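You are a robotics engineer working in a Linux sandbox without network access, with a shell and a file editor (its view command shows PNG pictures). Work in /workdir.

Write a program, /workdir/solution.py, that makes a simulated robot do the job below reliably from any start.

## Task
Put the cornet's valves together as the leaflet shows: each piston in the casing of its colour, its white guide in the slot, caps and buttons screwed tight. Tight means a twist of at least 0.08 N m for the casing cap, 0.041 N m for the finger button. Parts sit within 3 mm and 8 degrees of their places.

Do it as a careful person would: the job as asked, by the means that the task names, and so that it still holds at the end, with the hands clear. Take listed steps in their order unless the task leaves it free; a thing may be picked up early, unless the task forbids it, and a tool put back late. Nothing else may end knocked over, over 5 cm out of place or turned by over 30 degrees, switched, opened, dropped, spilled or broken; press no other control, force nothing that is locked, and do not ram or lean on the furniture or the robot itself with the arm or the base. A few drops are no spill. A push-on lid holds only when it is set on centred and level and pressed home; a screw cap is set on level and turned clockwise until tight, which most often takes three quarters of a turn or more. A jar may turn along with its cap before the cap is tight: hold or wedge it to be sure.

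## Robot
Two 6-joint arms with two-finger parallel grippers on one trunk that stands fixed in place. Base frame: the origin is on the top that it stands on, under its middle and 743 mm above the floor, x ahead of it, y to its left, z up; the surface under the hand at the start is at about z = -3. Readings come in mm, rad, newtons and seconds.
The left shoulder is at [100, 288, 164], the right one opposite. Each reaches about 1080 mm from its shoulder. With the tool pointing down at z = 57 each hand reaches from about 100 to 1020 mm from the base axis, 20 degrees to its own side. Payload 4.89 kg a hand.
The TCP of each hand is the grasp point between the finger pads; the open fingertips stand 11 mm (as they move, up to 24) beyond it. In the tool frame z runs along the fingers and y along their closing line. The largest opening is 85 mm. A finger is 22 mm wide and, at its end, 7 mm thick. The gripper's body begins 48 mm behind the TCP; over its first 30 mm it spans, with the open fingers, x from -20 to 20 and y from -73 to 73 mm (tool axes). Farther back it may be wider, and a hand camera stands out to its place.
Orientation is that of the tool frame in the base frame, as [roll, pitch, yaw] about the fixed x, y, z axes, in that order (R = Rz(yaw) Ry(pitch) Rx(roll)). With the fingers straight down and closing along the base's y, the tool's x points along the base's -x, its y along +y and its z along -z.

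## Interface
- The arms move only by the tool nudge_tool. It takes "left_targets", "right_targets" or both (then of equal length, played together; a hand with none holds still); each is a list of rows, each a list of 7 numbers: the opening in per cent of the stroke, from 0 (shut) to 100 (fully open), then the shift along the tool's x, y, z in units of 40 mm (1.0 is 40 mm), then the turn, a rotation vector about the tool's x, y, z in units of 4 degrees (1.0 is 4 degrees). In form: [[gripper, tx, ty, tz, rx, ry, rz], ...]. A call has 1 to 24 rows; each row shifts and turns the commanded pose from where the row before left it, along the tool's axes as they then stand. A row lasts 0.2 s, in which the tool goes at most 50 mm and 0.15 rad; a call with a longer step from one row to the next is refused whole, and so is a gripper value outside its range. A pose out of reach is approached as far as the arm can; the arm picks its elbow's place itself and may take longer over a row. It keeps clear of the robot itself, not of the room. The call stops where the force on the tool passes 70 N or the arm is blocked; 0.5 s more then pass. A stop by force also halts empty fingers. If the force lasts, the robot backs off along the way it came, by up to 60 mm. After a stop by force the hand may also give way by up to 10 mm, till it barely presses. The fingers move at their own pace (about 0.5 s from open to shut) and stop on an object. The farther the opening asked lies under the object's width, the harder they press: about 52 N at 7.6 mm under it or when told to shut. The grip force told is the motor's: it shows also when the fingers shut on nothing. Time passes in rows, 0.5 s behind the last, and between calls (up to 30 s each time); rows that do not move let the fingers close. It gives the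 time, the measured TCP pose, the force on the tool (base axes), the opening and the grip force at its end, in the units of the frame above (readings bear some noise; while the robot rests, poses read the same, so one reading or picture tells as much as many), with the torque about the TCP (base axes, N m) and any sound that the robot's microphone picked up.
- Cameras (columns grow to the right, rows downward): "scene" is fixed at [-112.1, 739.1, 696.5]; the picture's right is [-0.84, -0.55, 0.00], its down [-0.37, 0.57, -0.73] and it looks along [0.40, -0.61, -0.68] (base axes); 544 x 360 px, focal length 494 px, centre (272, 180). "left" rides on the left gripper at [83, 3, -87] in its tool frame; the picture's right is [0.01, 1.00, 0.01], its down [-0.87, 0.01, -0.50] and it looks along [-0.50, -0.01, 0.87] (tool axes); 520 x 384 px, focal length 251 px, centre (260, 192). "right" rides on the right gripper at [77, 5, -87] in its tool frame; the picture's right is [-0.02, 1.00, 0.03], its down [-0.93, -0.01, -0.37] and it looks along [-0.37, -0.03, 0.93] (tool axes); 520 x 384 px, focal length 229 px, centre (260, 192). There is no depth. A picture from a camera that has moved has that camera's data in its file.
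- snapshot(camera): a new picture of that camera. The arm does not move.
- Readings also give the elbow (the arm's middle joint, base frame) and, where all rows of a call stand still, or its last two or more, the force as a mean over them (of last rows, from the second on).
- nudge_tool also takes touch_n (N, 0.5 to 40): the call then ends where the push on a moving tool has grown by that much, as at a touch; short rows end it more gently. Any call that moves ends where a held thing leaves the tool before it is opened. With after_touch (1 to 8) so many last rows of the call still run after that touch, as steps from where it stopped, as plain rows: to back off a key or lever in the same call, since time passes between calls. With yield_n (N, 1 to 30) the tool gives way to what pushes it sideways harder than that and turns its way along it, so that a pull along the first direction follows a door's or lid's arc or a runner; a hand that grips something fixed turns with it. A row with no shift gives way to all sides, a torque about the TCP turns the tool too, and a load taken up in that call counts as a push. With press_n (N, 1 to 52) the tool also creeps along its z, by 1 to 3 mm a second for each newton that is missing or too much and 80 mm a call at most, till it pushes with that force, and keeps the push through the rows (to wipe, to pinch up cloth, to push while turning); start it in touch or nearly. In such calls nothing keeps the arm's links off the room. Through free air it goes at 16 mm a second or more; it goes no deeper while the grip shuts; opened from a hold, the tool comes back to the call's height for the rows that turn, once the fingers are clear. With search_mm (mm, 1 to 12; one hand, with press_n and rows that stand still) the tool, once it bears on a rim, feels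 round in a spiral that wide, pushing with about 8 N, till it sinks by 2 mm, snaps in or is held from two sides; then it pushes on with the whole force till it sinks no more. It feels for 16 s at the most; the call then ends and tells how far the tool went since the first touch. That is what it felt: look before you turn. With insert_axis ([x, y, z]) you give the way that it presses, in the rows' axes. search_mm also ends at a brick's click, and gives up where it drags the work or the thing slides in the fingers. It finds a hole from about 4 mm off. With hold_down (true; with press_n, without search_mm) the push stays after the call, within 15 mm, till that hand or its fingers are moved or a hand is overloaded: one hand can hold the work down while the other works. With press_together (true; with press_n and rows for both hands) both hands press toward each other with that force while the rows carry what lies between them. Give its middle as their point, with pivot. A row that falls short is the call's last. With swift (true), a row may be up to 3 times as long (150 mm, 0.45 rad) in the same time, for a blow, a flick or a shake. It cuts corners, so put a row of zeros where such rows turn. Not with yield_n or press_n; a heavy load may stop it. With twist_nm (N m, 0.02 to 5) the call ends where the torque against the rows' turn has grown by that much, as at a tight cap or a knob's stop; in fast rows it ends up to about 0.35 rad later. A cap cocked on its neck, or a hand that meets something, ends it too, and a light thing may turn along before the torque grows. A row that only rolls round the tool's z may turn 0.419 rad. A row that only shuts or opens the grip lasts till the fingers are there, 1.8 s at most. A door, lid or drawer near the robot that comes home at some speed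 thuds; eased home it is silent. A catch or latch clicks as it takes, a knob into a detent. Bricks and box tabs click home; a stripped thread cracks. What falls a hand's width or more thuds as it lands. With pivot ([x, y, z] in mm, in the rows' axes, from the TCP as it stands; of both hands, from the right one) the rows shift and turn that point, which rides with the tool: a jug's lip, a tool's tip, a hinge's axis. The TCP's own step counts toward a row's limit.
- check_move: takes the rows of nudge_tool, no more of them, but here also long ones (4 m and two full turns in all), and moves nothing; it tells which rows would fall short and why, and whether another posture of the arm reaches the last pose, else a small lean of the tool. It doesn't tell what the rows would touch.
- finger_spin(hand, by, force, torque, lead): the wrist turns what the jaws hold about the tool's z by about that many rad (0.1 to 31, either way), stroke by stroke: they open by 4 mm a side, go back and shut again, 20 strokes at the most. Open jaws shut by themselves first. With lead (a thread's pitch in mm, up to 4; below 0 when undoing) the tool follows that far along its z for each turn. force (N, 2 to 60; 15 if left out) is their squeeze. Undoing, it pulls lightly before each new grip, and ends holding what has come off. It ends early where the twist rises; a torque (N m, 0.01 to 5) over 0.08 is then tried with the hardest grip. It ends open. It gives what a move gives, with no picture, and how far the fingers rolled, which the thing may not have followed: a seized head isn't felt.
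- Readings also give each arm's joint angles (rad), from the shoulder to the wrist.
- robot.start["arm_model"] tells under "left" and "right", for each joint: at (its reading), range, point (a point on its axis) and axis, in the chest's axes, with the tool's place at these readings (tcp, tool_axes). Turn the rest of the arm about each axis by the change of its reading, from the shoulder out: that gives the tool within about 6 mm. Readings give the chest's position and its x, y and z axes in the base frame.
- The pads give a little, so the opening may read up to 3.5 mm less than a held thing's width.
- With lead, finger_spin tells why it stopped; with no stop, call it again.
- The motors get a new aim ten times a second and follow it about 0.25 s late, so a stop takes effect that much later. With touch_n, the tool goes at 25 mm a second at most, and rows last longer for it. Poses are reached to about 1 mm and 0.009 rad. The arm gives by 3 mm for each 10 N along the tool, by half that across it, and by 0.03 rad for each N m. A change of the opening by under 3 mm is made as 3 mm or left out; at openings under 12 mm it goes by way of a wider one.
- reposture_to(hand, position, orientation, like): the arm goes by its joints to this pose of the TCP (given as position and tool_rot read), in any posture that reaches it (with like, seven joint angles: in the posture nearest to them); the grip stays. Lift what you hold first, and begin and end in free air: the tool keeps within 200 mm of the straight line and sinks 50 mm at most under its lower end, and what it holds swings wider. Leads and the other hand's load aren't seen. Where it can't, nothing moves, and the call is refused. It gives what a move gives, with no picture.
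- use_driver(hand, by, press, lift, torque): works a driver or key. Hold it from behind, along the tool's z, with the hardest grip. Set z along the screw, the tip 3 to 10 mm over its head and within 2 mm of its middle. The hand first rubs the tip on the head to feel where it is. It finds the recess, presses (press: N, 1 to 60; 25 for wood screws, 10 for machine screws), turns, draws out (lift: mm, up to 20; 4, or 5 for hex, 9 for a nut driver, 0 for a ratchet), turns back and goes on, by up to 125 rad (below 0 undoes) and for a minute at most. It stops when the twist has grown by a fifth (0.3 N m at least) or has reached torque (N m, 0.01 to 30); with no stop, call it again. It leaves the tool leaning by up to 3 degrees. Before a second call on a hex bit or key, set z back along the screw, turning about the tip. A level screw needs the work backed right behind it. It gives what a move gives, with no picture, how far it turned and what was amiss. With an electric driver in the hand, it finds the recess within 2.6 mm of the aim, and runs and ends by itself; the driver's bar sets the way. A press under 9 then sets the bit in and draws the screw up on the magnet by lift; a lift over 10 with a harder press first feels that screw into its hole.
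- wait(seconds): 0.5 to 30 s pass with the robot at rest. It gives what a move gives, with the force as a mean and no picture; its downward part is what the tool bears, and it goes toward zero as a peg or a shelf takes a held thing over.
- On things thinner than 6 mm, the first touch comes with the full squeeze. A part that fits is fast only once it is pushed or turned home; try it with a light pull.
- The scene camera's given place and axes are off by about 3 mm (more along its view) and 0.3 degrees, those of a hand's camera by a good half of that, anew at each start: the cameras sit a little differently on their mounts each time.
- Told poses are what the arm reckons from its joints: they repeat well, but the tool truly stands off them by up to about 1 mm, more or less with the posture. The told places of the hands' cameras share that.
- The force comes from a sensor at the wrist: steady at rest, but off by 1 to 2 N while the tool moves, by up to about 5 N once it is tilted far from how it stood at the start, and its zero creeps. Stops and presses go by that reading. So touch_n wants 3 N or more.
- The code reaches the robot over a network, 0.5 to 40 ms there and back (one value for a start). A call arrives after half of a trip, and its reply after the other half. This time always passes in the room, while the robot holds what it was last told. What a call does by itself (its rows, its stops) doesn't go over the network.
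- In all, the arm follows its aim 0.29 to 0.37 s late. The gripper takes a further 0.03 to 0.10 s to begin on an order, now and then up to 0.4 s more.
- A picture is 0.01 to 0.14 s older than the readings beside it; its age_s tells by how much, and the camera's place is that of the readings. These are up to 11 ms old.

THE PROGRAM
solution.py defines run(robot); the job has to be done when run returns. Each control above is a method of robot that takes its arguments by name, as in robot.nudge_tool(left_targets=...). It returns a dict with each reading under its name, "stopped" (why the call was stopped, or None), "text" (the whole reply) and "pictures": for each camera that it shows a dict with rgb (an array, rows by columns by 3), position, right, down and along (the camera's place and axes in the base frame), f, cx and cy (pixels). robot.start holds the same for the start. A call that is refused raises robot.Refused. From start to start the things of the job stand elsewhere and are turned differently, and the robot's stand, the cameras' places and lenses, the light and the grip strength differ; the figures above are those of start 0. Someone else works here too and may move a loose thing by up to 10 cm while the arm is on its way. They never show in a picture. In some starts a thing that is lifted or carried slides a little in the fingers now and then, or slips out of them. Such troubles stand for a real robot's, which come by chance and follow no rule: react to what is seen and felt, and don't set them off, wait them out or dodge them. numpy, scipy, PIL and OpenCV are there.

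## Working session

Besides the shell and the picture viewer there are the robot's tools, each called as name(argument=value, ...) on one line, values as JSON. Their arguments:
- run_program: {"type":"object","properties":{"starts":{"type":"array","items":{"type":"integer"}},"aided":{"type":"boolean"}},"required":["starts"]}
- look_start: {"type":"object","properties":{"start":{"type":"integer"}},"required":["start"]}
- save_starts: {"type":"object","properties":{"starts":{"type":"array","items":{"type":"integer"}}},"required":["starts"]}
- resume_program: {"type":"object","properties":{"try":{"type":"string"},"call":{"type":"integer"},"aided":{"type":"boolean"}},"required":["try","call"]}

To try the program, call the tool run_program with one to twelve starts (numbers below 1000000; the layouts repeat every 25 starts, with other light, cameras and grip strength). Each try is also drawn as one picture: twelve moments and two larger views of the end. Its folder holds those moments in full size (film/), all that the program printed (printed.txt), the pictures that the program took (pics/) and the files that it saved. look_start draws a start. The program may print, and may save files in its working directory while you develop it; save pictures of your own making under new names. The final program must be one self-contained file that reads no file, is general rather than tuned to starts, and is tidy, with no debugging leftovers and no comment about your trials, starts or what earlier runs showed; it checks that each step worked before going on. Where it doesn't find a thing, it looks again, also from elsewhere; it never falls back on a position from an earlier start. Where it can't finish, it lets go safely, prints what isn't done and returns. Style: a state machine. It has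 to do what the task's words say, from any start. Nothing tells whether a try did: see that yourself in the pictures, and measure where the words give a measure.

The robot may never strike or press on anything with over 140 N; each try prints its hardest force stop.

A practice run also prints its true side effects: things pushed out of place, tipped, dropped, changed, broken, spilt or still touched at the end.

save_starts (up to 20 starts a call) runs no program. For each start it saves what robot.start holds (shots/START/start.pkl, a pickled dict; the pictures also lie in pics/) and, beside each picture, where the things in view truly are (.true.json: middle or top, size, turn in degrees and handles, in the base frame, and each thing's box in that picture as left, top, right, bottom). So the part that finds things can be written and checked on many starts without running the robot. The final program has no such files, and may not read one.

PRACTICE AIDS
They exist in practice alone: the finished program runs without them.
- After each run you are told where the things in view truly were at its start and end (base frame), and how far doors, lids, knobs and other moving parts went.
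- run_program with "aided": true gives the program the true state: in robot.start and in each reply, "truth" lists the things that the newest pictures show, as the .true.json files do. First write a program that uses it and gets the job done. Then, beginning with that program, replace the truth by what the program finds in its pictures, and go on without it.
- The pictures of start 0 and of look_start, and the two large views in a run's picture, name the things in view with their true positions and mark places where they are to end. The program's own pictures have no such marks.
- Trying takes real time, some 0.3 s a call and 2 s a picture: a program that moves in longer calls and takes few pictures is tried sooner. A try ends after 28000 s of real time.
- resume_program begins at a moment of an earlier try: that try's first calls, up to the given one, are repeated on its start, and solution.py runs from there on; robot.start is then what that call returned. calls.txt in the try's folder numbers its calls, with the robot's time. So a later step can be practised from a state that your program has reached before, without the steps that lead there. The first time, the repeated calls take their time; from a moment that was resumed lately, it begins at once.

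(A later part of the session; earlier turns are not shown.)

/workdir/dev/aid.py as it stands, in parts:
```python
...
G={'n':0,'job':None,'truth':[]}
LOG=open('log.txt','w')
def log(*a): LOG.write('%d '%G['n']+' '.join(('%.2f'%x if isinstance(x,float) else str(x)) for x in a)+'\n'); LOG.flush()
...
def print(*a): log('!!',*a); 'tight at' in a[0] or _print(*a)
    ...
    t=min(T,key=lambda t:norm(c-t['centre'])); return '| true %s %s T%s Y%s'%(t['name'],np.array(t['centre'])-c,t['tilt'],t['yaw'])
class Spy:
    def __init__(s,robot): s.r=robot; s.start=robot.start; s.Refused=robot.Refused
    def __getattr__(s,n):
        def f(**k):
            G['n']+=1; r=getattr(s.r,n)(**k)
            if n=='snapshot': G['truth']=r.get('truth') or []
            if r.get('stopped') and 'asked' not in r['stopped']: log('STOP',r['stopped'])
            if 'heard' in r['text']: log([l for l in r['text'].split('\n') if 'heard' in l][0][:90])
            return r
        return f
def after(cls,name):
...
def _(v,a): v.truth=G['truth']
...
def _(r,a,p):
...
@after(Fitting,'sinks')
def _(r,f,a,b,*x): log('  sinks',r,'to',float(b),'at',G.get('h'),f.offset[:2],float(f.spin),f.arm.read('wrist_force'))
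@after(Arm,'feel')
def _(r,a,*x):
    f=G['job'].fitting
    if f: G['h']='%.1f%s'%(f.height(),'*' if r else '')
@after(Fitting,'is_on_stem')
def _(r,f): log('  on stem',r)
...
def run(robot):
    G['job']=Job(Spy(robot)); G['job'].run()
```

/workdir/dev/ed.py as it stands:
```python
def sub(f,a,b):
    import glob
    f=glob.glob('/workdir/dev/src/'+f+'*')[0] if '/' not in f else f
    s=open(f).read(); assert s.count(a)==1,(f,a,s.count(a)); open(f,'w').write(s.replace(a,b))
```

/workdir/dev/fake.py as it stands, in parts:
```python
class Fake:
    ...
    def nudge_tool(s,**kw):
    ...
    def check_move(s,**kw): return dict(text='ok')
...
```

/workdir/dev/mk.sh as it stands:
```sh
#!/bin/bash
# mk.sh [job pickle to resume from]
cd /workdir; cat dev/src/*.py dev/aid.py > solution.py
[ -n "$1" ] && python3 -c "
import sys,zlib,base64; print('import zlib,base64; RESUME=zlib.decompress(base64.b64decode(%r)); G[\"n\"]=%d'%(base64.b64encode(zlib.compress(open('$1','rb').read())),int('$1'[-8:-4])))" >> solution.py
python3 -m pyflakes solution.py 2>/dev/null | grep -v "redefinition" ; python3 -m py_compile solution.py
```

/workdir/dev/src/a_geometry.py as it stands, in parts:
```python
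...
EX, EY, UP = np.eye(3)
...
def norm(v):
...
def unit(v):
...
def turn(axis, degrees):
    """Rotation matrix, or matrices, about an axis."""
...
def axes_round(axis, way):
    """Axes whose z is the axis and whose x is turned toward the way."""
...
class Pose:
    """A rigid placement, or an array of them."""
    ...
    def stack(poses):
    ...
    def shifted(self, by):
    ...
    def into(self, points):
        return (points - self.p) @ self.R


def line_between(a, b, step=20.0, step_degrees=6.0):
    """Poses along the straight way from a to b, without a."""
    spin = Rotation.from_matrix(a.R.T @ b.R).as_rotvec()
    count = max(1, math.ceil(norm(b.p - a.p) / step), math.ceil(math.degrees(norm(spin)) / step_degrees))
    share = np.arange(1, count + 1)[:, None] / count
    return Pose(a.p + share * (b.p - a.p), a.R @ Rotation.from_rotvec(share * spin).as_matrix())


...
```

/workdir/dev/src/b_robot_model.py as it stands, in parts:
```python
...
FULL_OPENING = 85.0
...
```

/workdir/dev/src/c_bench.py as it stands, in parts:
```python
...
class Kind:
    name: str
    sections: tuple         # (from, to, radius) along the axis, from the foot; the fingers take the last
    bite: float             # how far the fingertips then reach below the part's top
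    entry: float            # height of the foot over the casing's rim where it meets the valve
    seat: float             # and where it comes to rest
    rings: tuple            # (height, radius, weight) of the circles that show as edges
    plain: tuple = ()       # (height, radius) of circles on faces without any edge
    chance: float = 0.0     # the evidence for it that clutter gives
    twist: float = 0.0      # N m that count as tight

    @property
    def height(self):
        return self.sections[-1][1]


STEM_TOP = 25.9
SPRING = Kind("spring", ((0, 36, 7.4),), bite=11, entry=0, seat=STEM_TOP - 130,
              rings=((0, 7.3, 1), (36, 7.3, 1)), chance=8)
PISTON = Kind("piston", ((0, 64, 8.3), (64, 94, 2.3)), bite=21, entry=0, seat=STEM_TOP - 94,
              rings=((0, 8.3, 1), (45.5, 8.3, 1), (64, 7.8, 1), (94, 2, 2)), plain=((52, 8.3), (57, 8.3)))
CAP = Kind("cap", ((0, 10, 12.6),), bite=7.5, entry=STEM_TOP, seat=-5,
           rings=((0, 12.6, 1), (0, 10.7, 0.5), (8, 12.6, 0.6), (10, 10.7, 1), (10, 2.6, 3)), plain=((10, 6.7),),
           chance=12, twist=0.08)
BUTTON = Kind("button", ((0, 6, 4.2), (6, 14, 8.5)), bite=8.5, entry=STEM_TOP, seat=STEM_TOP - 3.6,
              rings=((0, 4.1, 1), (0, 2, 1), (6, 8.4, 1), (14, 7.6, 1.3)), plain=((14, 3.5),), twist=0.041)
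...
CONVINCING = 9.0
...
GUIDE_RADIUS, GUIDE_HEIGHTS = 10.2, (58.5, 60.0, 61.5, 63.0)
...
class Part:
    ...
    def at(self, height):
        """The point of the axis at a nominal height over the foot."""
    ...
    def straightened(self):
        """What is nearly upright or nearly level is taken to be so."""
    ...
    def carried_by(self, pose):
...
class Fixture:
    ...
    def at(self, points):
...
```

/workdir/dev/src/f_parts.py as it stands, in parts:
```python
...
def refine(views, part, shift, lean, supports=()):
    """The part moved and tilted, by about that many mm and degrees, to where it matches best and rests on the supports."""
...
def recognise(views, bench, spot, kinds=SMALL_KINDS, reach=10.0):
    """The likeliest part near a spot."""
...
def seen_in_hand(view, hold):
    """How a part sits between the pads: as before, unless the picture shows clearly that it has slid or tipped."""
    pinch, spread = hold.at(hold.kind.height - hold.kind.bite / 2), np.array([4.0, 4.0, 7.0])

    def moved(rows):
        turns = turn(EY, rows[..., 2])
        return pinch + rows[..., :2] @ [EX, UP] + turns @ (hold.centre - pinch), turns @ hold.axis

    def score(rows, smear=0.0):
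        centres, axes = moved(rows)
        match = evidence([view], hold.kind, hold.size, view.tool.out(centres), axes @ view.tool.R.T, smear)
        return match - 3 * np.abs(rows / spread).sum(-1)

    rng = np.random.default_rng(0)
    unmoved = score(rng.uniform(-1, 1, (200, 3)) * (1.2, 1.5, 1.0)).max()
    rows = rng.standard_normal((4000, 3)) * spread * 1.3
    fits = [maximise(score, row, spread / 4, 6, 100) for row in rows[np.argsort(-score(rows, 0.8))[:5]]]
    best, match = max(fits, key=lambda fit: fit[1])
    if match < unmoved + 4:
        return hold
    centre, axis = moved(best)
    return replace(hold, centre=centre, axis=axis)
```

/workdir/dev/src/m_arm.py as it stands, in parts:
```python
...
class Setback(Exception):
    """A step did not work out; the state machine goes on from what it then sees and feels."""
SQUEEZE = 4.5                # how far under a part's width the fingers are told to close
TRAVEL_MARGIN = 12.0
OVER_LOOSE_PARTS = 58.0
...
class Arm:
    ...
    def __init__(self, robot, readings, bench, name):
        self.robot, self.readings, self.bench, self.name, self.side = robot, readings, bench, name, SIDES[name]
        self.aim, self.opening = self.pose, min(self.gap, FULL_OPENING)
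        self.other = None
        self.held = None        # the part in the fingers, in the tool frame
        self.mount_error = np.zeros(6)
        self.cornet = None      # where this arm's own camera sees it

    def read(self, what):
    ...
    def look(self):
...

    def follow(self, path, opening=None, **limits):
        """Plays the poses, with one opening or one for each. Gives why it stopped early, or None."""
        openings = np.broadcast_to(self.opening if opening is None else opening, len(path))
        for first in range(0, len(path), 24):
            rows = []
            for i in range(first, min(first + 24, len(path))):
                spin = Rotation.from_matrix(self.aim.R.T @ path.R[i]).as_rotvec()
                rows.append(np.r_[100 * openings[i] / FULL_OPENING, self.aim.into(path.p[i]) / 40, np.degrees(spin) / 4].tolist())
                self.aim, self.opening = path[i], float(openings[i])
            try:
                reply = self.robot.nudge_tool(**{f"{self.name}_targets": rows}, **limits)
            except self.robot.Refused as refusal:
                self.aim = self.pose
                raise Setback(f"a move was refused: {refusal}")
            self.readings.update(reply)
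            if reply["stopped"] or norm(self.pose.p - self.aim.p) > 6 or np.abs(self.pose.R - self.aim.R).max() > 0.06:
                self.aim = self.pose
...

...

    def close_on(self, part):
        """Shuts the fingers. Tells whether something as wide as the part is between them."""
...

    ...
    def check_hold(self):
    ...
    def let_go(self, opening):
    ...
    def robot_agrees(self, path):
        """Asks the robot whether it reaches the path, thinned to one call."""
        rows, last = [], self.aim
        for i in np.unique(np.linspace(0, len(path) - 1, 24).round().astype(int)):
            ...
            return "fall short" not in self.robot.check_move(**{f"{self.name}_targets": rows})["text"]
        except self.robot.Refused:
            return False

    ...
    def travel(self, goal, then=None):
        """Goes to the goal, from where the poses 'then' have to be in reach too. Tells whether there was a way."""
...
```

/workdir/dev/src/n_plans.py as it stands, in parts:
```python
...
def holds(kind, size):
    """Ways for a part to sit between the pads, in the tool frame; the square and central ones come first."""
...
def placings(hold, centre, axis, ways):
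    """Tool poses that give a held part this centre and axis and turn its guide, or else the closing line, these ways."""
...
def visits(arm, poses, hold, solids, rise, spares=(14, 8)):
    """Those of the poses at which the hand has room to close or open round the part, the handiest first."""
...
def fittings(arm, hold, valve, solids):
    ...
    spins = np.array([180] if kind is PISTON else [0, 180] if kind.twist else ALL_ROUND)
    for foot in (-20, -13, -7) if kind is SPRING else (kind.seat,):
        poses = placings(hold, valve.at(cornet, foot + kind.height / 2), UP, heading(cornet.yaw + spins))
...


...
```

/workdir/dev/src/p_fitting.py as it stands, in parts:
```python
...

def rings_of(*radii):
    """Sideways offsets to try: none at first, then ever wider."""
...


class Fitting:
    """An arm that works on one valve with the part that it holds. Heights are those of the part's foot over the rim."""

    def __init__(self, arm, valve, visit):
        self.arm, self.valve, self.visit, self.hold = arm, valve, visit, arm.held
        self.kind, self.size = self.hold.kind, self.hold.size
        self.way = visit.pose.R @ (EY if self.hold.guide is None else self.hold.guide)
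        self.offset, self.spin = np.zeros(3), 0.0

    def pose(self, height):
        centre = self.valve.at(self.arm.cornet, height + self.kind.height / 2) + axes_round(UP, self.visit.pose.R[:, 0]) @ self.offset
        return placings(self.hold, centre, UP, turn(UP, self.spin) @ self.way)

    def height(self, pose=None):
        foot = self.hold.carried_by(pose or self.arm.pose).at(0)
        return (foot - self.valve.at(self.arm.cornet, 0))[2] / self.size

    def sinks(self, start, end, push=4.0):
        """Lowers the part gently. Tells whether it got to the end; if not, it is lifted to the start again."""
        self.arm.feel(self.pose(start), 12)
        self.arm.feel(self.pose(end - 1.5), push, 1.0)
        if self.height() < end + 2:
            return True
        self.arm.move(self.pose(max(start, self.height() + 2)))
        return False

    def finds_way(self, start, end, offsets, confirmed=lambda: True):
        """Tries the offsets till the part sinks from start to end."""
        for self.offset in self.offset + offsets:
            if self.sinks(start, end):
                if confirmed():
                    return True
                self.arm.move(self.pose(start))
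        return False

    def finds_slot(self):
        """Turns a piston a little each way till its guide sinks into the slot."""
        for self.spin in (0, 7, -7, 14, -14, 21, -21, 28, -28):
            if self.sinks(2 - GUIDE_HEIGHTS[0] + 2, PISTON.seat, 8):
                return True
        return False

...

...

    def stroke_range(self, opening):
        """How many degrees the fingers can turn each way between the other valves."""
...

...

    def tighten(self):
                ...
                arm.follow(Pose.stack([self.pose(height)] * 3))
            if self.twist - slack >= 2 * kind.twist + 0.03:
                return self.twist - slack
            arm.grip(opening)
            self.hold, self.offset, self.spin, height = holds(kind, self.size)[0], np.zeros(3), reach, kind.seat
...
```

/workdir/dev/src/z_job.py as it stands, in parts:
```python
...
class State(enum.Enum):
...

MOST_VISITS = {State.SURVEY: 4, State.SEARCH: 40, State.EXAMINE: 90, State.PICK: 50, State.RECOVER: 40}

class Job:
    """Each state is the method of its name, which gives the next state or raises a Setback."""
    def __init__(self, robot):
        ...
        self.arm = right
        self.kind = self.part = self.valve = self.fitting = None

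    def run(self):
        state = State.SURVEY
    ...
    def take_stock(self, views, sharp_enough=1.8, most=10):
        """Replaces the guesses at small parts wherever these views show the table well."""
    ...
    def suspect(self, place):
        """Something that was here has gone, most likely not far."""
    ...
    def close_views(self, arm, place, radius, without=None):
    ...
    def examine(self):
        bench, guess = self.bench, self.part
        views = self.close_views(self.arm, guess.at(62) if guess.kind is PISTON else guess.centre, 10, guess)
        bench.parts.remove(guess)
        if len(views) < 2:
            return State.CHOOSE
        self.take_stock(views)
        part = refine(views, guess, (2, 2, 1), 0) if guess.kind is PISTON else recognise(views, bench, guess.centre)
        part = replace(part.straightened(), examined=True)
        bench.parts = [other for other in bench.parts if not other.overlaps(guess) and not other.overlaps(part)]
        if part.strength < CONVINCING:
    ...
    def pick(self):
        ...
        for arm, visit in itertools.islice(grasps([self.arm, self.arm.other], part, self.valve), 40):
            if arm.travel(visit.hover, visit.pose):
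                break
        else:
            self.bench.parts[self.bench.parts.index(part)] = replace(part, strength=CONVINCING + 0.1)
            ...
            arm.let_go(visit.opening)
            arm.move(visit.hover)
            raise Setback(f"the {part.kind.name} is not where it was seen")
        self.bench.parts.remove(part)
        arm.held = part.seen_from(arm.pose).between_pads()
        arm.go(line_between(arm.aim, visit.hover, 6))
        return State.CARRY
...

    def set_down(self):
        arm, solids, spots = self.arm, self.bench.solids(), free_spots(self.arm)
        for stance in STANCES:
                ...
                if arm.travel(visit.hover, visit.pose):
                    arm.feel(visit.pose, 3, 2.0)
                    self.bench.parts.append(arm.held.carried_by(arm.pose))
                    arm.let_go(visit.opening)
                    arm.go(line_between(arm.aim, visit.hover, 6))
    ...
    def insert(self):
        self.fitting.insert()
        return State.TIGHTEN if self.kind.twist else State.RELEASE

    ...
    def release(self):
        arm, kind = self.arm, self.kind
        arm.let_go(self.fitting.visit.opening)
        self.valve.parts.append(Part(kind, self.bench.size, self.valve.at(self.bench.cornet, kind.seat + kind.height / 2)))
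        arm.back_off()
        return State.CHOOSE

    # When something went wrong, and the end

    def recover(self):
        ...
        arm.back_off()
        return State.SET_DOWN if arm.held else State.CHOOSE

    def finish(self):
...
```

View /workdir/dev/m.png

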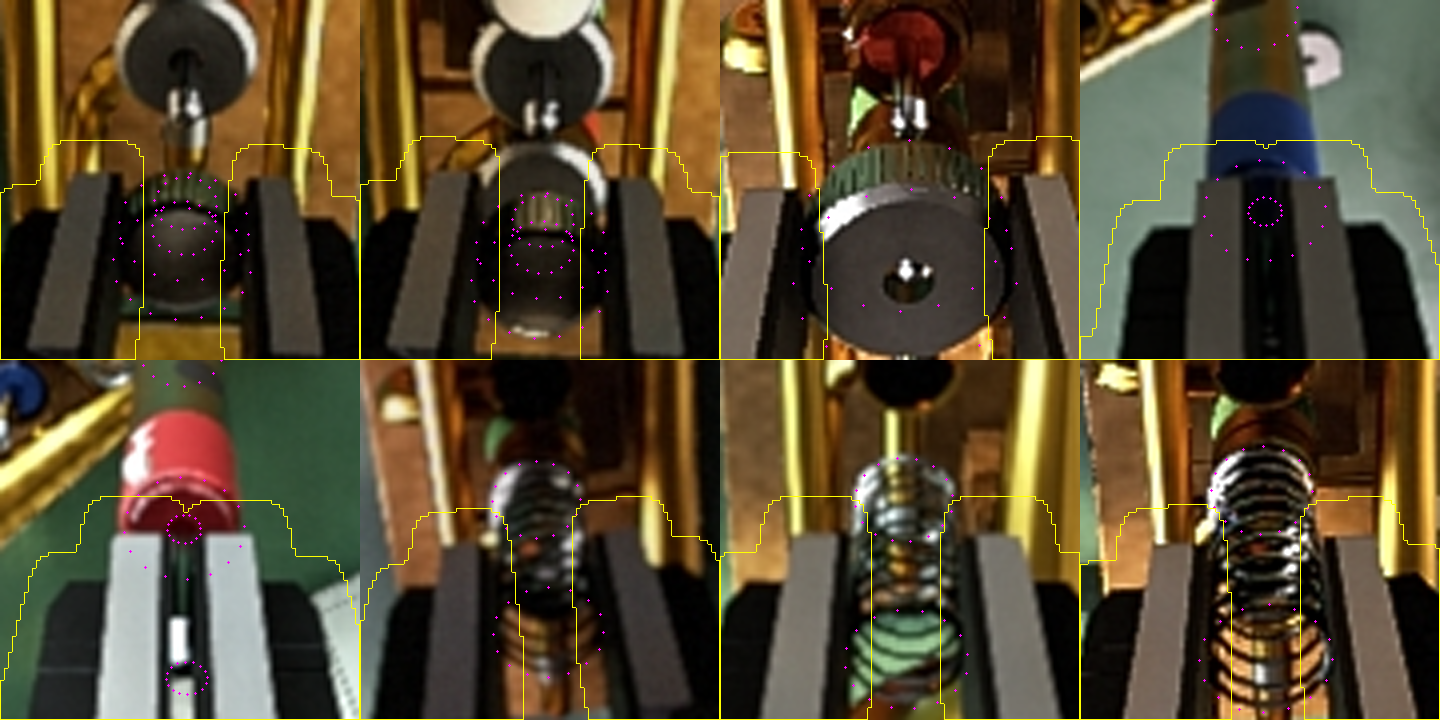

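```bash
cd /workdir && cat > /tmp/ed2.py <<'EOF'
exec(open('/workdir/dev/ed.py').read())
sub('f_','''    if match < unmoved + 4:
        return hold
    centre, axis = moved(best)
    return replace(hold, centre=centre, axis=axis)''','''    centre, axis = moved(best)
    seen = replace(hold, centre=centre, axis=axis)
    return seen if match > unmoved + 4 and norm(seen.at(0) - hold.at(0)) > 3.5 else hold''')
sub('a_','''def line_between(a, b, step=20.0, step_degrees=6.0):
    """Poses along the straight way from a to b, without a."""
    spin = Rotation.from_matrix(a.R.T @ b.R).as_rotvec()
    count = max(1, math.ceil(norm(b.p - a.p) / step), math.ceil(math.degrees(norm(spin)) / step_degrees))
    share = np.arange(1, count + 1)[:, None] / count
    return Pose(a.p + share * (b.p - a.p), a.R @ Rotation.from_rotvec(share * spin).as_matrix())
''','''def line_between(a, b, step=20.0, step_degrees=6.0):
    """Poses along the straight way from a to b, without a."""
    count = max(1, math.ceil(norm(b.p - a.p) / step), math.ceil(norm(a.turn_to(b)) / step_degrees))
    return a.toward(b, np.arange(1, count + 1)[:, None] / count)
''')
sub('a_','''        return (points - self.p) @ self.R
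''','''        return (points - self.p) @ self.R

    def turn_to(self, other):
        """The rotation vector, in degrees and in this frame, that leads to the other's axes."""
        return np.degrees(Rotation.from_matrix(self.R.T @ other.R).as_rotvec())

    def toward(self, other, share):
        spin = Rotation.from_rotvec(share * np.radians(self.turn_to(other)))
        return Pose(self.p + share * (other.p - self.p), self.R @ spin.as_matrix())
''')
s=open('/workdir/dev/src/m_arm.py').read()
a=s.index('    def follow(self'); b=s.index('    def close_on(')
s=s[:a]+'''    def follow(self, path, opening=None, push=None, **limits):
        """Plays the poses, pushing with that many newtons at most. Gives why it stopped early, or None."""
        self.opening = self.opening if opening is None else float(opening)
        for first in range(0, len(path), 24):
            piece = path[first:first + 24]
            if push:
                limits["touch_n"] = float(np.clip(push + self.load @ unit(piece.p[-1] - self.aim.p), 3, 40))
            try:
                reply = self.robot.nudge_tool(**self.rows(piece), **limits)
            except self.robot.Refused as refusal:
                raise Setback(f"a move was refused: {refusal}")
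            self.readings.update(reply)
            miss = norm(self.pose.p - piece.p[-1]) - GIVE * norm(self.load)
            if reply["stopped"] or miss > 8 or norm(self.pose.turn_to(piece[-1])) > 4:
                self.aim = self.pose
                return reply["stopped"] or "the arm fell short"
            self.aim = piece[-1].toward(self.pose, 0.5 if norm(self.load) < 1.5 else 0)
        return None

    def rows(self, path):
        starts = Pose.stack([self.aim, path])
        rows = [[100 * self.opening / FULL_OPENING, *start.into(end.p) / 40, *start.turn_to(end) / 4] for start, end in zip(starts, path)]
        return {f"{self.name}_targets": np.array(rows).tolist()}

    def move(self, goal, **limits):
        return self.follow(line_between(self.aim, goal), **limits)

    def grip(self, opening):
        self.follow(Pose.stack([self.aim] * 3), opening)

    def go(self, path):
        """Follows a path through free air."""
        stopped = self.follow(path)
        if stopped:
            raise Setback(f"the {self.name} arm was stopped on its way: {stopped}")
        self.unloaded = self.read("wrist_force")
        self.check_hold()

    def feel(self, goal, push, step=5.0):
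        """Moves toward the goal till it pushes with that many newtons. Tells whether that ended the move."""
        stopped = self.follow(line_between(self.aim, goal, step), push=push)
        self.check_hold()
        if stopped and "asked" not in stopped:
            raise Setback(f"the {self.name} arm was stopped: {stopped}")
        return bool(stopped)

'''+s[b:]
a=s.index('        rows, last = [], self.aim'); b=s.index('        except self.robot.Refused:\n            return False')
s=s[:a]+'''        thinned = path[np.unique(np.linspace(0, len(path) - 1, 24).round().astype(int))]
        try:
            return "fall short" not in self.robot.check_move(**self.rows(thinned))["text"]
'''+s[b:]
open('/workdir/dev/src/m_arm.py','w').write(s)
sub('m_','''TRAVEL_MARGIN = 12.0''','''GIVE = 0.3                   # mm that the arm yields for each newton along the tool
TRAVEL_MARGIN = 12.0''')
sub('m_','''        self.other = None
''','''        self.unloaded = self.read("wrist_force")
        self.other = None
''')
sub('m_','''    @property
    def joints(self):''','''    @property
    def load(self):
        """The force on the tool, less what the sensor last read in free air."""
        return self.read("wrist_force") - self.unloaded

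    @property
    def joints(self):''')
sub('n_','for foot in (-20, -13, -7) if','for foot in (-20, -17) if')
s=open('/workdir/dev/src/p_fitting.py').read()
a=s.index('class Fitting'); b=s.index('    def stroke_range')
s=s[:a]+'''class Fitting:
    """An arm that works on one valve with the part that it holds. Heights are those of the part's foot over the rim."""

    def __init__(self, arm, valve, visit):
        self.arm, self.valve, self.visit, self.hold = arm, valve, visit, arm.held
        self.kind, self.size = self.hold.kind, self.hold.size
        self.way = visit.pose.R @ (EY if self.hold.guide is None else self.hold.guide)
        self.offset, self.spin = np.zeros(3), 0.0

    def pose(self, height):
        centre = self.valve.at(self.arm.cornet, height + self.kind.height / 2) + self.offset
        return placings(self.hold, centre, UP, turn(UP, self.spin) @ self.way)

    def foot(self, pose):
        return self.hold.carried_by(pose).at(0) - self.valve.at(self.arm.cornet, 0)

    @property
    def height(self):
        return self.foot(self.arm.pose)[2] / self.size

    def press_to(self, height, push, step=1.0):
        """Lowers the part to a height, or till it bears with that push. Tells whether it does."""
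        return self.arm.feel(self.pose(height - GIVE * push), push, step)

    def sinks(self, top, end):
        """Lowers the part gently past something that high. Tells whether it got to the end; if not, it is lifted again."""
        touched = self.arm.feel(self.pose(top + 3), FIRM / 2) or self.press_to(end, GENTLE)
        if touched and self.height > top + 1.5:      # it hangs lower in the fingers than was thought
            self.hold = replace(self.hold, centre=self.hold.centre - (self.height - top - 0.5) * self.size * self.hold.axis)
        elif touched and self.kind is PISTON and self.height < top - 0.5:       # past the chamfer, the fit is close
            self.press_to(end, FIRM)
        if self.height < end + 2:
            return True
        self.arm.move(self.pose(top + 3))
        return False

    def finds_way(self, top, end, offsets=rings_of(1.2, 2.4, 3.6), confirmed=lambda: True):
        """Tries the offsets till the part sinks from top to end."""
        for self.offset in self.offset + offsets @ axes_round(UP, self.visit.pose.R[:, 0]).T:
            if self.sinks(top, end):
                if confirmed():
                    if norm(self.arm.load[:2]) > 2:
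                        self.offset = self.foot(self.arm.pose) * [1, 1, 0]
                    return True
                self.arm.move(self.pose(top + 3))
        return False

    def finds_slot(self):
        """Slides a piston down its bore, and turns it a little each way till its guide sinks into the slot."""
        over_slot = 4 - GUIDE_HEIGHTS[0]
        self.arm.feel(self.pose(over_slot), 1.5 * FIRM)
        drag = max(self.arm.load[2], 0)
        for self.spin in (0, 8, -8, 16, -16, 24, -24):
            self.arm.move(self.pose(self.foot(self.arm.aim)[2] / self.size))
            self.press_to(PISTON.seat, drag + FIRM / 2)
            if self.height < (PISTON.seat - GUIDE_HEIGHTS[0]) / 2:
                self.press_to(PISTON.seat - 3, drag + FIRM / 2 + GENTLE)
                return True
            self.arm.move(self.pose(over_slot + GIVE * drag))
        return False

    def is_on_stem(self):
        """A button that is on the stem cannot be moved sideways."""
        here = self.arm.aim
        for way in (here.R[:, 1], -here.R[:, 1]):
            held_back = self.arm.feel(here.shifted(4 * way), 3, 0.7)
            self.arm.move(here)
            if not held_back:
                return False
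        return True

    def insert(self):
        """Brings the part to its seat. Tells whether it got there."""
        if self.kind is SPRING:
            return self.finds_way(0, self.foot(self.visit.pose)[2] / self.size + GIVE * GENTLE)
        if self.kind is PISTON:
            return self.finds_way(0, -8) and self.finds_slot()
        if self.kind is BUTTON:
            return self.finds_way(STEM_TOP, BUTTON.seat, confirmed=self.is_on_stem)
        if not self.finds_way(STEM_TOP, STEM_TOP - CAP.height - 2):
            return False
        if not self.finds_way(0, CAP.seat, rings_of(0.9)):
            self.offset = np.zeros(3)       # the stem leads it onto the neck when the fingers open
            self.arm.move(self.pose(2))
        return True

'''+s[b:]
s=s.replace('self.height()','self.height').replace('''def rings_of(''','''GENTLE, FIRM = 4.0, 20.0     # newtons


def rings_of(''',1)
open('/workdir/dev/src/p_fitting.py','w').write(s)
sub('p_','''            if self.twist - slack >= 2 * kind.twist + 0.03:
                return self.twist - slack
''','''            twist = self.twist - slack
            if twist >= 2 * kind.twist + 0.03:
                if kind is BUTTON:      # the thread may have drawn the piston up
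                    self.press_to(height - 3, FIRM / 2 + GENTLE)
                return twist
''')
sub('c_','''    entry: float            # height of the foot over the casing's rim where it meets the valve
    seat: float             # and where it comes to rest
''','''    seat: float             # height of the foot over the casing's rim when it is fitted
''')
s=open('/workdir/dev/src/c_bench.py').read().replace(' entry=0,','').replace(' entry=STEM_TOP,',''); open('/workdir/dev/src/c_bench.py','w').write(s)
sub('z_','''MOST_VISITS = {State.SURVEY: 4, State.SEARCH: 40, State.EXAMINE: 90, State.PICK: 50, State.RECOVER: 40}''',
'''# How often a state may be entered with no part fitted in between.
MOST_VISITS = {State.SURVEY: 4, State.SEARCH: 25, State.EXAMINE: 30, State.INSERT: 6, State.RECOVER: 10}''')
sub('z_','''            arm.move(visit.hover)
            raise Setback(f"the {part.kind.name} is not''','''            arm.move(visit.hover)
            self.suspect(part.centre)
            raise Setback(f"the {part.kind.name} is not''')
sub('z_','''            if arm.travel(visit.hover, visit.pose):
                arm.held = seen_in_hand(arm.look(), arm.held)
                self.fitting''','''            if arm.travel(visit.hover, visit.pose):
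                self.check_piston_in_hand()
                self.fitting''')
sub('z_','''    def set_down(self):
        arm, solids''','''    def check_piston_in_hand(self):
        """A piston is long, so its foot goes far astray if it tips in the fingers. With other parts, feeling will do."""
        arm, before = self.arm, self.arm.held
        if before.kind is PISTON:
            arm.held = seen_in_hand(arm.look(), before)
            if arm.held is not before:
                raise Setback("the piston has slid in the fingers")

    def set_down(self):
        arm, solids''')
sub('z_','''                    arm.feel(visit.pose, 3, 2.0)
                    self.bench.parts.append(arm.held.carried_by(arm.pose))
''','''                    self.check_piston_in_hand()
                    arm.feel(visit.pose, 3, 2.0)
                    self.bench.parts.append(arm.held.carried_by(arm.pose))
''')
sub('z_','''        self.fitting.insert()
        return''','''        if not self.fitting.insert():
            self.misfits += 1
            raise Setback(f"the {self.kind.name} does not go to its seat in the {self.valve.colour} valve")
        return''')
sub('z_','''        arm.let_go(self.fitting.visit.opening)
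''','''        arm.let_go(self.fitting.visit.opening)
        if kind is SPRING and arm.close_on(self.fitting.hold):
            arm.held = self.fitting.hold
            raise Setback("the spring has not dropped into its casing")
        self.visits.clear()
''')
sub('z_','''        return State.SET_DOWN if arm.held else State.CHOOSE
''','''        if not arm.held:
            return State.CHOOSE
        return State.SET_DOWN if self.misfits > (self.kind is PISTON) else State.CARRY
''')
sub('z_','''        self.bench.parts.remove(part)
        arm.held =''','''        self.bench.parts.remove(part)
        self.misfits = 0
        arm.held =''')
sub('z_','''        self.kind = self.part = self.valve = self.fitting = None
''','''        self.kind = self.part = self.valve = self.fitting = None
        self.misfits = 0        # failed tries at fitting the part as it is now held
''')
A='/workdir/dev/aid.py'
sub(A,"f.height(),","f.height,")
sub(A,"G['n']+=1; r=","G['n']+=1\n            if G['n']>CAP_CALLS: raise Enough()\n            r=")
sub(A,"class Spy:","CAP_CALLS=1800\nclass Enough(BaseException): pass\nclass Spy:")
sub(A,"    G['job']=Job(Spy(robot)); G['job'].run()","    G['job']=Job(Spy(robot))\n    try: G['job'].run()\n    except Enough: print('CALL CAP')")
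sub(A,"            if n=='snapshot'","            if n=='nudge_tool': RAW.write('%d %s %s\\n'%(G['n'],{a:(len(b) if isinstance(b,list) else round(b,2)) for a,b in k.items()},' '.join(str(r[list(k)[0][:-8]+'_'+w]) for w in('position','tool_rot','wrist_force','wrist_torque','finger_gap'))+' '+str(r['stopped'])[:60])); RAW.flush()\n            if n=='snapshot'")
sub(A,"LOG=open('log.txt','w')","LOG=open('log.txt','w'); RAW=open('raw.txt','w')")
sub(A,"@after(Fitting,'is_on_stem')","@after(Fitting,'press_to')\ndef _(r,f,h,p):\n    if p>4.1: log('    press',float(h),float(p),'->',G.get('h'),float(f.spin),f.arm.load)\n@after(Fitting,'is_on_stem')")
sub(A,"f.arm.read('wrist_force'))","f.arm.load)")
EOF
python3 /tmp/ed2.py && dev/mk.sh && grep -n "entry" dev/src/*.py
```

```text
dev/src/n_plans.py:28:    return [hold for _, hold in sorted(ranked, key=lambda entry: entry[0])]
```

```bash
cd /workdir && cat > /tmp/ed3.py <<'EOF'
exec(open('/workdir/dev/ed.py').read())
sub('c_','(36, 7.3, 1)), chance=8)','(36, 7.3, 1)), chance=2)')
sub('c_','chance=12,','chance=10,')
sub('z_','''        views = self.close_views(self.arm, guess.at(62) if guess.kind is PISTON else guess.centre, 10, guess)
        bench.parts.remove(guess)
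        if len(views) < 2:
            return State.CHOOSE
        self.take_stock(views)
        part = refine(views, guess, (2, 2, 1), 0) if guess.kind is PISTON else recognise(views, bench, guess.centre)
        part = replace(part.straightened(), examined=True)
''','''        views, part = [], replace(guess, strength=0)
        for arm in (self.arm, self.arm.other):
            views += self.close_views(arm, guess.at(62) if guess.kind is PISTON else guess.centre, 10, guess)
            if len(views) > 1:
                part = refine(views, guess, (2, 2, 1), 0) if guess.kind is PISTON else recognise(views, bench, guess.centre)
            if not CONVINCING / 2 < part.strength < 2.2 * CONVINCING:
                break
        if len(views) > 1:
            self.take_stock(views)
        part = replace(part.straightened(), examined=True)
''')
EOF
python3 /tmp/ed3.py && dev/mk.sh
```

```text
(no output)
```

run_program(starts=[33,43,45,27,30,34,37,39,29,31,32,35], aided=true)

```text
start 33: the program did not end by itself; ended at 187 s after 130 calls; force stops 0; side effects: none; picture: runs/032_start33/film.png
truly, at the start (base frame, mm): red piston middle [236.0, 265.0, 45.0], turned -50.0 degrees; valve spring middle [305.0, 112.0, 7.0], turned -111.0 degrees; green piston middle [287.0, 271.0, 45.0], turned -135.0 degrees; valve spring middle [479.0, 228.0, 7.0], turned -56.0 degrees; blue piston middle [185.0, 260.0, 45.0], turned -65.0 degrees; casing cap middle [267.0, -307.0, 3.0], turned 77.0 degrees; casing cap middle [53.0, -133.0, -5.0], turned 99.0 degrees; casing cap middle [106.0, -43.0, -5.0], turned 0.0 degrees; leaflet middle [505.0, -32.0, 123.0], turned -93.0 degrees
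truly, at the end (base frame, mm): valve spring middle [319.0, -20.0, 7.0], turned 88.0 degrees; red piston middle [236.0, 265.0, 45.0], turned -50.0 degrees; green piston middle [287.0, 271.0, 45.0], turned -135.0 degrees; blue piston middle [185.0, 260.0, 45.0], turned -65.0 degrees; casing cap middle [267.0, -307.0, 3.0], turned 77.0 degrees; casing cap middle [53.0, -133.0, -5.0], turned 99.0 degrees; finger button middle [214.0, -316.0, 5.0], turned -61.0 degrees; casing cap middle [106.0, -43.0, -5.0], turned 0.0 degrees; finger button middle [136.0, -175.0, -3.0], turned 157.0 degrees; leaflet middle [505.0, -32.0, 123.0], turned -93.0 degrees

start 43: the program ran to its end; ended at 1074 s after 538 calls; force stops 0; side effects: none; picture: runs/032_start43/film.png
truly, at the start (base frame, mm): red piston middle [312.0, 279.0, 50.0], turned -59.0 degrees; valve spring middle [480.0, 314.0, 10.0], turned -177.0 degrees; green piston middle [367.0, 277.0, 50.0], turned -144.0 degrees; valve spring middle [403.0, 137.0, 10.0], turned -122.0 degrees; blue piston middle [257.0, 283.0, 50.0], turned -74.0 degrees; casing cap middle [560.0, -308.0, -3.0], turned 6.0 degrees; finger button middle [309.0, -316.0, 7.0], turned 73.0 degrees; leaflet middle [535.0, -5.0, 124.0], turned -95.0 degrees
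truly, at the end (base frame, mm): valve spring middle [115.0, 294.0, 10.0], turned -110.0 degrees; red piston middle [312.0, 279.0, 50.0], turned -59.0 degrees; green piston middle [367.0, 277.0, 50.0], turned -144.0 degrees; blue piston middle [257.0, 283.0, 50.0], turned -74.0 degrees; casing cap middle [128.0, -265.0, -3.0], turned -12.0 degrees; finger button middle [242.0, -294.0, 7.0], turned -16.0 degrees; casing cap middle [560.0, -308.0, -3.0], turned 6.0 degrees; finger button middle [309.0, -316.0, 7.0], turned 73.0 degrees; casing cap middle [368.0, -450.0, -3.0], turned -44.0 degrees; finger button middle [389.0, -395.0, -1.0], turned 53.0 degrees
Setback: no hand gets at the spring.
Setback: no hand gets at the spring.
Setback: no hand gets at the spring.
Setback: no hand gets at the spring.
Setback: no hand gets at the spring.
Setback: no hand gets at the spring.
Setback: no hand gets at the spring.
Setback: no hand gets at the spring.
Setback: no hand gets at the spring.
Setback: no hand gets at the spring.
Setback: no hand gets at the spring.
Not done: the red valve's piston, the red valve's cap, the red valve's button, the blue valve's piston, the blue valve's cap, the blue valve's button, the green valve's spring, the green valve's piston, the green valve's cap, the green valve's button.

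start 45: the program ran to its end; ended at 2015 s after 971 calls; force stops 0; side effects: none; picture: runs/032_start45/film.png
truly, at the start (base frame, mm): valve spring middle [411.0, 226.0, 7.0], turned -166.0 degrees; red piston middle [344.0, 329.0, 45.0], turned -61.0 degrees; valve spring middle [434.0, 342.0, 7.0], turned 51.0 degrees; green piston middle [292.0, 336.0, 45.0], turned -146.0 degrees; valve spring middle [429.0, 132.0, 7.0], turned 167.0 degrees; blue piston middle [242.0, 340.0, 45.0], turned -76.0 degrees; casing cap middle [129.0, 48.0, -5.0], turned -31.0 degrees; casing cap middle [410.0, -268.0, -5.0], turned 63.0 degrees; leaflet middle [564.0, 12.0, 123.0], turned -93.0 degrees
truly, at the end (base frame, mm): casing cap middle [224.0, 60.0, 115.0], turned -112.0 degrees; finger button middle [219.0, 10.0, 141.0], turned 123.0 degrees; casing cap middle [222.0, 35.0, 115.0], turned 53.0 degrees; finger button middle [224.0, 59.0, 141.0], turned -147.0 degrees; casing cap middle [219.0, 10.0, 115.0], turned 132.0 degrees; finger button middle [222.0, 35.0, 141.0], turned 48.0 degrees
The valves are put together.

start 27: the program ran to its end; ended at 3610 s after 1800 calls; force stops 0; side effects: none; picture: runs/032_start27/film.png
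truly, at the start (base frame, mm): red piston middle [230.0, 252.0, 58.0], turned -50.0 degrees; green piston middle [285.0, 258.0, 58.0], turned -135.0 degrees; valve spring middle [327.0, 83.0, 17.0], turned 172.0 degrees; blue piston middle [176.0, 248.0, 58.0], turned -65.0 degrees; casing cap middle [88.0, -69.0, 4.0], turned -60.0 degrees; casing cap middle [487.0, -402.0, 4.0], turned 127.0 degrees; finger button middle [373.0, -427.0, 7.0], turned 82.0 degrees; casing cap middle [380.0, 53.0, 4.0], turned -71.0 degrees; leaflet middle [529.0, 37.0, 132.0], turned -87.0 degrees
truly, at the end (base frame, mm): casing cap middle [336.0, -76.0, 25.0], turned 84.0 degrees; casing cap middle [335.0, -77.0, 14.0], turned 132.0 degrees; casing cap middle [332.0, -80.0, 4.0], turned -127.0 degrees; leaflet middle [526.0, 36.0, 132.0], turned -88.0 degrees
truly, parts that move: yellow kit box right front ear turns from 90 (shut) to 0 (open) degrees: -0 at the start, -0 to -0 on the way, -0 at the end; yellow kit box inner wall turns from 90 (shut) to 0 (open) degrees: -0 at the start, -0 to -0 on the way, -0 at the end
Setback: the cap of the red valve does not get tight.
Setback: the cap of the red valve does not get tight.
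Setback: no hand gets at the cap.
Setback: no hand gets at the cap.
Setback: the cap of the red valve does not get tight.
Setback: the cap of the red valve does not get tight.
CALL CAP

start 30: the program did not end by itself; ended at 166 s after 129 calls; force stops 0; side effects: none; picture: runs/032_start30/film.png
truly, at the start (base frame, mm): valve spring middle [335.0, 426.0, 11.0], turned -67.0 degrees; red piston middle [279.0, 307.0, 54.0], turned -52.0 degrees; green piston middle [220.0, 305.0, 54.0], turned -137.0 degrees; blue piston middle [338.0, 310.0, 54.0], turned -67.0 degrees; casing cap middle [124.0, -97.0, -3.0], turned -121.0 degrees; finger button middle [432.0, -207.0, -1.0], turned -150.0 degrees; casing cap middle [230.0, -339.0, 5.0], turned -77.0 degrees; finger button middle [427.0, -360.0, 1.0], turned 76.0 degrees; casing cap middle [347.0, -218.0, 2.0], turned -66.0 degrees; leaflet middle [564.0, 125.0, 124.0], turned -84.0 degrees
truly, at the end (base frame, mm): valve spring middle [335.0, 426.0, 11.0], turned -67.0 degrees; red piston middle [279.0, 307.0, 54.0], turned -52.0 degrees; green piston middle [220.0, 305.0, 54.0], turned -137.0 degrees; blue piston middle [338.0, 310.0, 54.0], turned -67.0 degrees; casing cap middle [124.0, -97.0, -3.0], turned -121.0 degrees; casing cap middle [230.0, -339.0, 5.0], turned -77.0 degrees; finger button middle [332.0, -104.0, -1.0], turned -74.0 degrees; leaflet middle [564.0, 125.0, 124.0], turned -84.0 degrees

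start 34: the program did not end by itself; ended at 238 s after 151 calls; force stops 0; side effects: none; picture: runs/032_start34/film.png
truly, at the start (base frame, mm): valve spring middle [347.0, 114.0, 11.0], turned -169.0 degrees; red piston middle [311.0, 362.0, 50.0], turned -55.0 degrees; valve spring middle [370.0, 443.0, 11.0], turned -166.0 degrees; green piston middle [257.0, 363.0, 50.0], turned -140.0 degrees; valve spring middle [122.0, 84.0, 11.0], turned 45.0 degrees; blue piston middle [204.0, 362.0, 50.0], turned -70.0 degrees; casing cap middle [146.0, -338.0, -2.0], turned -42.0 degrees; finger button middle [286.0, -201.0, 9.0], turned -73.0 degrees; casing cap middle [321.0, -388.0, -2.0], turned -9.0 degrees; finger button middle [380.0, -116.0, 0.0], turned -93.0 degrees; casing cap middle [81.0, -63.0, -2.0], turned 122.0 degrees; finger button middle [304.0, 38.0, 0.0], turned -92.0 degrees; leaflet middle [487.0, 133.0, 126.0], turned -89.0 degrees
truly, at the end (base frame, mm): valve spring middle [347.0, 114.0, 11.0], turned -169.0 degrees; red piston middle [311.0, 362.0, 50.0], turned -55.0 degrees; green piston middle [257.0, 363.0, 50.0], turned -140.0 degrees; valve spring middle [122.0, 84.0, 11.0], turned 45.0 degrees; blue piston middle [204.0, 362.0, 50.0], turned -70.0 degrees; casing cap middle [146.0, -338.0, -2.0], turned -42.0 degrees; finger button middle [286.0, -201.0, 9.0], turned -73.0 degrees; casing cap middle [321.0, -388.0, -2.0], turned -9.0 degrees; finger button middle [380.0, -116.0, 0.0], turned -93.0 degrees; casing cap middle [81.0, -63.0, -2.0], turned 122.0 degrees; finger button middle [304.0, 38.0, 0.0], turned -92.0 degrees; leaflet middle [487.0, 133.0, 126.0], turned -89.0 degrees

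start 37: the simulator could not run this start; take another

start 39: the program ran to its end; ended at 2138 s after 1001 calls; force stops 0; side effects: none; picture: runs/032_start39/film.png
truly, at the start (base frame, mm): valve spring middle [386.0, 157.0, 10.0], turned 163.0 degrees; red piston middle [250.0, 283.0, 50.0], turned -52.0 degrees; valve spring middle [130.0, 26.0, 10.0], turned -167.0 degrees; green piston middle [304.0, 288.0, 50.0], turned -137.0 degrees; valve spring middle [330.0, 55.0, 10.0], turned 28.0 degrees; blue piston middle [196.0, 280.0, 50.0], turned -67.0 degrees; casing cap middle [345.0, -47.0, -3.0], turned -33.0 degrees; finger button middle [164.0, -262.0, -1.0], turned -133.0 degrees; casing cap middle [314.0, -237.0, 2.0], turned -94.0 degrees; finger button middle [334.0, -111.0, -1.0], turned -149.0 degrees; casing cap middle [404.0, -8.0, -3.0], turned -124.0 degrees; finger button middle [362.0, -275.0, 7.0], turned 20.0 degrees; leaflet middle [574.0, -6.0, 125.0], turned -83.0 degrees; pick tin middle [769.0, 511.0, 1.0], turned -42.0 degrees
truly, at the end (base frame, mm): red piston middle [227.0, 1.0, 103.0], turned -92.0 degrees; green piston middle [229.0, -26.0, 103.0], turned -92.0 degrees; blue piston middle [230.0, -52.0, 104.0], turned -93.0 degrees; casing cap middle [230.0, -26.0, 123.0], turned -125.0 degrees; finger button middle [231.0, -52.0, 152.0], turned 28.0 degrees; casing cap middle [228.0, 1.0, 123.0], turned -3.0 degrees; finger button middle [228.0, 1.0, 151.0], turned 74.0 degrees; casing cap middle [231.0, -52.0, 123.0], turned -89.0 degrees; finger button middle [230.0, -26.0, 150.0], turned 30.0 degrees
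The valves are put together.

start 29: the program ran to its end; ended at 2135 s after 1038 calls; force stops 0; side effects: none; picture: runs/032_start29/film.png
truly, at the start (base frame, mm): red piston middle [205.0, 342.0, 56.0], turned -53.0 degrees; green piston middle [259.0, 344.0, 56.0], turned -138.0 degrees; blue piston middle [314.0, 346.0, 56.0], turned -68.0 degrees; casing cap middle [345.0, -334.0, 3.0], turned -32.0 degrees; casing cap middle [385.0, -146.0, 3.0], turned 58.0 degrees; casing cap middle [164.0, -157.0, 3.0], turned -98.0 degrees; finger button middle [375.0, -80.0, 5.0], turned -83.0 degrees; leaflet middle [531.0, 34.0, 131.0], turned -88.0 degrees
truly, at the end (base frame, mm): casing cap middle [231.0, 35.0, 130.0], turned 41.0 degrees; finger button middle [230.0, 62.0, 158.0], turned -16.0 degrees; casing cap middle [230.0, 62.0, 130.0], turned -2.0 degrees; finger button middle [231.0, 8.0, 159.0], turned -146.0 degrees; casing cap middle [232.0, 9.0, 130.0], turned -85.0 degrees; finger button middle [231.0, 35.0, 158.0], turned -32.0 degrees
The valves are put together.

start 31: the program did not end by itself; ended at 185 s after 131 calls; force stops 0; side effects: none; picture: runs/032_start31/film.png
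truly, at the start (base frame, mm): valve spring middle [331.0, 147.0, 8.0], turned -114.0 degrees; red piston middle [235.0, 356.0, 47.0], turned -60.0 degrees; valve spring middle [372.0, 429.0, 8.0], turned -121.0 degrees; green piston middle [340.0, 348.0, 47.0], turned -145.0 degrees; valve spring middle [392.0, 35.0, 8.0], turned 61.0 degrees; blue piston middle [288.0, 352.0, 47.0], turned -75.0 degrees; casing cap middle [374.0, -93.0, -5.0], turned 56.0 degrees; finger button middle [331.0, -90.0, -3.0], turned -142.0 degrees; casing cap middle [305.0, -37.0, -5.0], turned -29.0 degrees; leaflet middle [547.0, -19.0, 123.0], turned -103.0 degrees
truly, at the end (base frame, mm): valve spring middle [331.0, 147.0, 8.0], turned -114.0 degrees; red piston middle [235.0, 356.0, 47.0], turned -60.0 degrees; valve spring middle [372.0, 429.0, 8.0], turned -121.0 degrees; green piston middle [340.0, 348.0, 47.0], turned -145.0 degrees; valve spring middle [392.0, 35.0, 8.0], turned 61.0 degrees; blue piston middle [288.0, 352.0, 47.0], turned -75.0 degrees; casing cap middle [374.0, -93.0, -5.0], turned 56.0 degrees; finger button middle [331.0, -90.0, -3.0], turned -142.0 degrees; casing cap middle [305.0, -37.0, -5.0], turned -29.0 degrees; finger button middle [99.0, -113.0, -3.0], turned -108.0 degrees; leaflet middle [547.0, -19.0, 123.0], turned -103.0 degrees

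start 32: the program did not end by itself; ended at 185 s after 133 calls; force stops 0; side effects: none; picture: runs/032_start32/film.png
truly, at the start (base frame, mm): valve spring middle [480.0, 222.0, 12.0], turned -178.0 degrees; red piston middle [204.0, 366.0, 52.0], turned -53.0 degrees; valve spring middle [384.0, 14.0, 12.0], turned 80.0 degrees; green piston middle [310.0, 371.0, 52.0], turned -138.0 degrees; valve spring middle [41.0, 221.0, 12.0], turned 14.0 degrees; blue piston middle [258.0, 368.0, 52.0], turned -68.0 degrees; casing cap middle [268.0, -386.0, 0.0], turned -176.0 degrees; finger button middle [379.0, -47.0, 2.0], turned -72.0 degrees; casing cap middle [298.0, -264.0, 8.0], turned -50.0 degrees; finger button middle [245.0, -220.0, 10.0], turned 18.0 degrees; casing cap middle [391.0, -123.0, 0.0], turned 156.0 degrees; leaflet middle [558.0, -21.0, 128.0], turned -92.0 degrees
truly, at the end (base frame, mm): valve spring middle [480.0, 222.0, 12.0], turned -178.0 degrees; red piston middle [204.0, 366.0, 52.0], turned -53.0 degrees; valve spring middle [384.0, 14.0, 12.0], turned 80.0 degrees; green piston middle [310.0, 371.0, 52.0], turned -138.0 degrees; valve spring middle [41.0, 221.0, 12.0], turned 14.0 degrees; blue piston middle [258.0, 368.0, 52.0], turned -68.0 degrees; finger button middle [379.0, -47.0, 2.0], turned -72.0 degrees; casing cap middle [391.0, -123.0, 0.0], turned 156.0 degrees; finger button middle [154.0, -277.0, 2.0], turned -163.0 degrees; leaflet middle [558.0, -21.0, 128.0], turned -92.0 degrees

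start 35: the program ran to its end; ended at 897 s after 477 calls; force stops 0; side effects: none; picture: runs/032_start35/film.png
truly, at the start (base frame, mm): valve spring middle [112.0, 44.0, 11.0], turned -94.0 degrees; red piston middle [310.0, 293.0, 54.0], turned -52.0 degrees; green piston middle [251.0, 290.0, 54.0], turned -137.0 degrees; valve spring middle [123.0, 165.0, 11.0], turned 141.0 degrees; blue piston middle [193.0, 286.0, 54.0], turned -67.0 degrees; casing cap middle [271.0, -310.0, 5.0], turned -47.0 degrees; finger button middle [307.0, -392.0, -1.0], turned -55.0 degrees; casing cap middle [531.0, -334.0, -3.0], turned -144.0 degrees; finger button middle [349.0, -248.0, 7.0], turned -75.0 degrees; casing cap middle [281.0, -420.0, -3.0], turned -68.0 degrees; finger button middle [318.0, -35.0, -1.0], turned 27.0 degrees; leaflet middle [516.0, 18.0, 124.0], turned -93.0 degrees
truly, at the end (base frame, mm): red piston middle [310.0, 293.0, 54.0], turned -52.0 degrees; valve spring middle [51.0, 283.0, 11.0], turned -52.0 degrees; green piston middle [251.0, 290.0, 54.0], turned -137.0 degrees; blue piston middle [193.0, 286.0, 54.0], turned -67.0 degrees; casing cap middle [271.0, -310.0, 5.0], turned -47.0 degrees; finger button middle [307.0, -392.0, -1.0], turned -55.0 degrees; casing cap middle [531.0, -334.0, -3.0], turned -144.0 degrees; finger button middle [349.0, -248.0, 7.0], turned -75.0 degrees; casing cap middle [281.0, -420.0, -3.0], turned -68.0 degrees; finger button middle [318.0, -35.0, -1.0], turned 27.0 degrees
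Setback: no hand gets at the spring.
Setback: no hand gets at the spring.
Setback: no hand gets at the spring.
Setback: no hand gets at the spring.
Setback: no hand gets at the spring.
Setback: no hand gets at the spring.
Setback: no hand gets at the spring.
Setback: no hand gets at the spring.
Setback: no hand gets at the spring.
Setback: no hand gets at the spring.
Setback: no hand gets at the spring.
Not done: the red valve's piston, the red valve's cap, the red valve's button, the blue valve's piston, the blue valve's cap, the blue valve's button, the green valve's spring, the green valve's piston, the green valve's cap, the green valve's button.
```

```bash
cd /workdir; for s in 33 30 34 31 32; do echo == $s; ls runs/032_start$s | tr '\n' ' '; tail -3 runs/032_start$s/log.txt | cut -c1-200; tail -2 runs/032_start$s/calls.txt; cat runs/032_start$s/printed.txt | tail -5; done; free -m
```

```text
== 33
calls.txt film film.png log.txt overview.pkl pics printed.txt raw.txt solution.py 84 SIGHT_VALVES right t93 cpu6
106   rims [226.3 -43.3 115.1] 5.44 0.934 0.53
130   rims [226.1 -43.  115.1] 5.40 0.932 0.57
129 187.3 s wait
130 187.3 s snapshot
== 30
calls.txt film film.png log.txt overview.pkl pics printed.txt raw.txt solution.py 84 SIGHT_VALVES right t92 cpu6
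105   rims [253.1  -3.9 134.5] 2.77 1.060 0.68
129   rims [253.3  -4.3 134.1] 2.66 1.063 0.69
128 166.3 s wait
129 166.3 s snapshot
== 34
calls.txt film film.png job0131.pkl log.txt overview.pkl pics printed.txt raw.txt solution.py views0150.pkl 150   views left 4 [346.  115.   10.9] | true valve spring [ 1.  -1.   0.1] T0 Y-169.0
150   rec spring[346.1 114.2  10.7] T0 s48 | true valve spring [ 0.9 -0.2  0.3] T0 Y-169.0
150 PICK left t208 cpu48
150 208.4 s snapshot
151 238.4 s check_move
== 31
calls.txt film film.png log.txt overview.pkl pics printed.txt raw.txt solution.py 84 SIGHT_VALVES right t90 cpu6
107   rims [220.   49.9 118.5] -5.32 0.952 0.55
131   rims [219.8  49.9 117.9] -5.45 0.954 0.50
130 185.2 s wait
131 185.2 s snapshot
== 32
calls.txt film film.png job0131.pkl log.txt overview.pkl pics printed.txt raw.txt solution.py    cap[ 390.  -123.     0.6] T0 s47; spring[ 42.  219.   13.1] T0 s42; cap[ 298.  -265.     8.6] T0 s42; spring[479.  221.   13.1] T0 s39; button[379.  -47.    2.5] T0 s39; cap[ 268.  -387.     0.6] T
131 CHOOSE spring red spring[ 42.  219.   13.1] T0 s42
131 EXAMINE right t167 cpu22
132 182.9 s check_move
133 185.1 s nudge_tool
               total        used        free      shared  buff/cache   available
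Mem:            3984         343        3144          13         723        3640
Swap:              0           0           0
```

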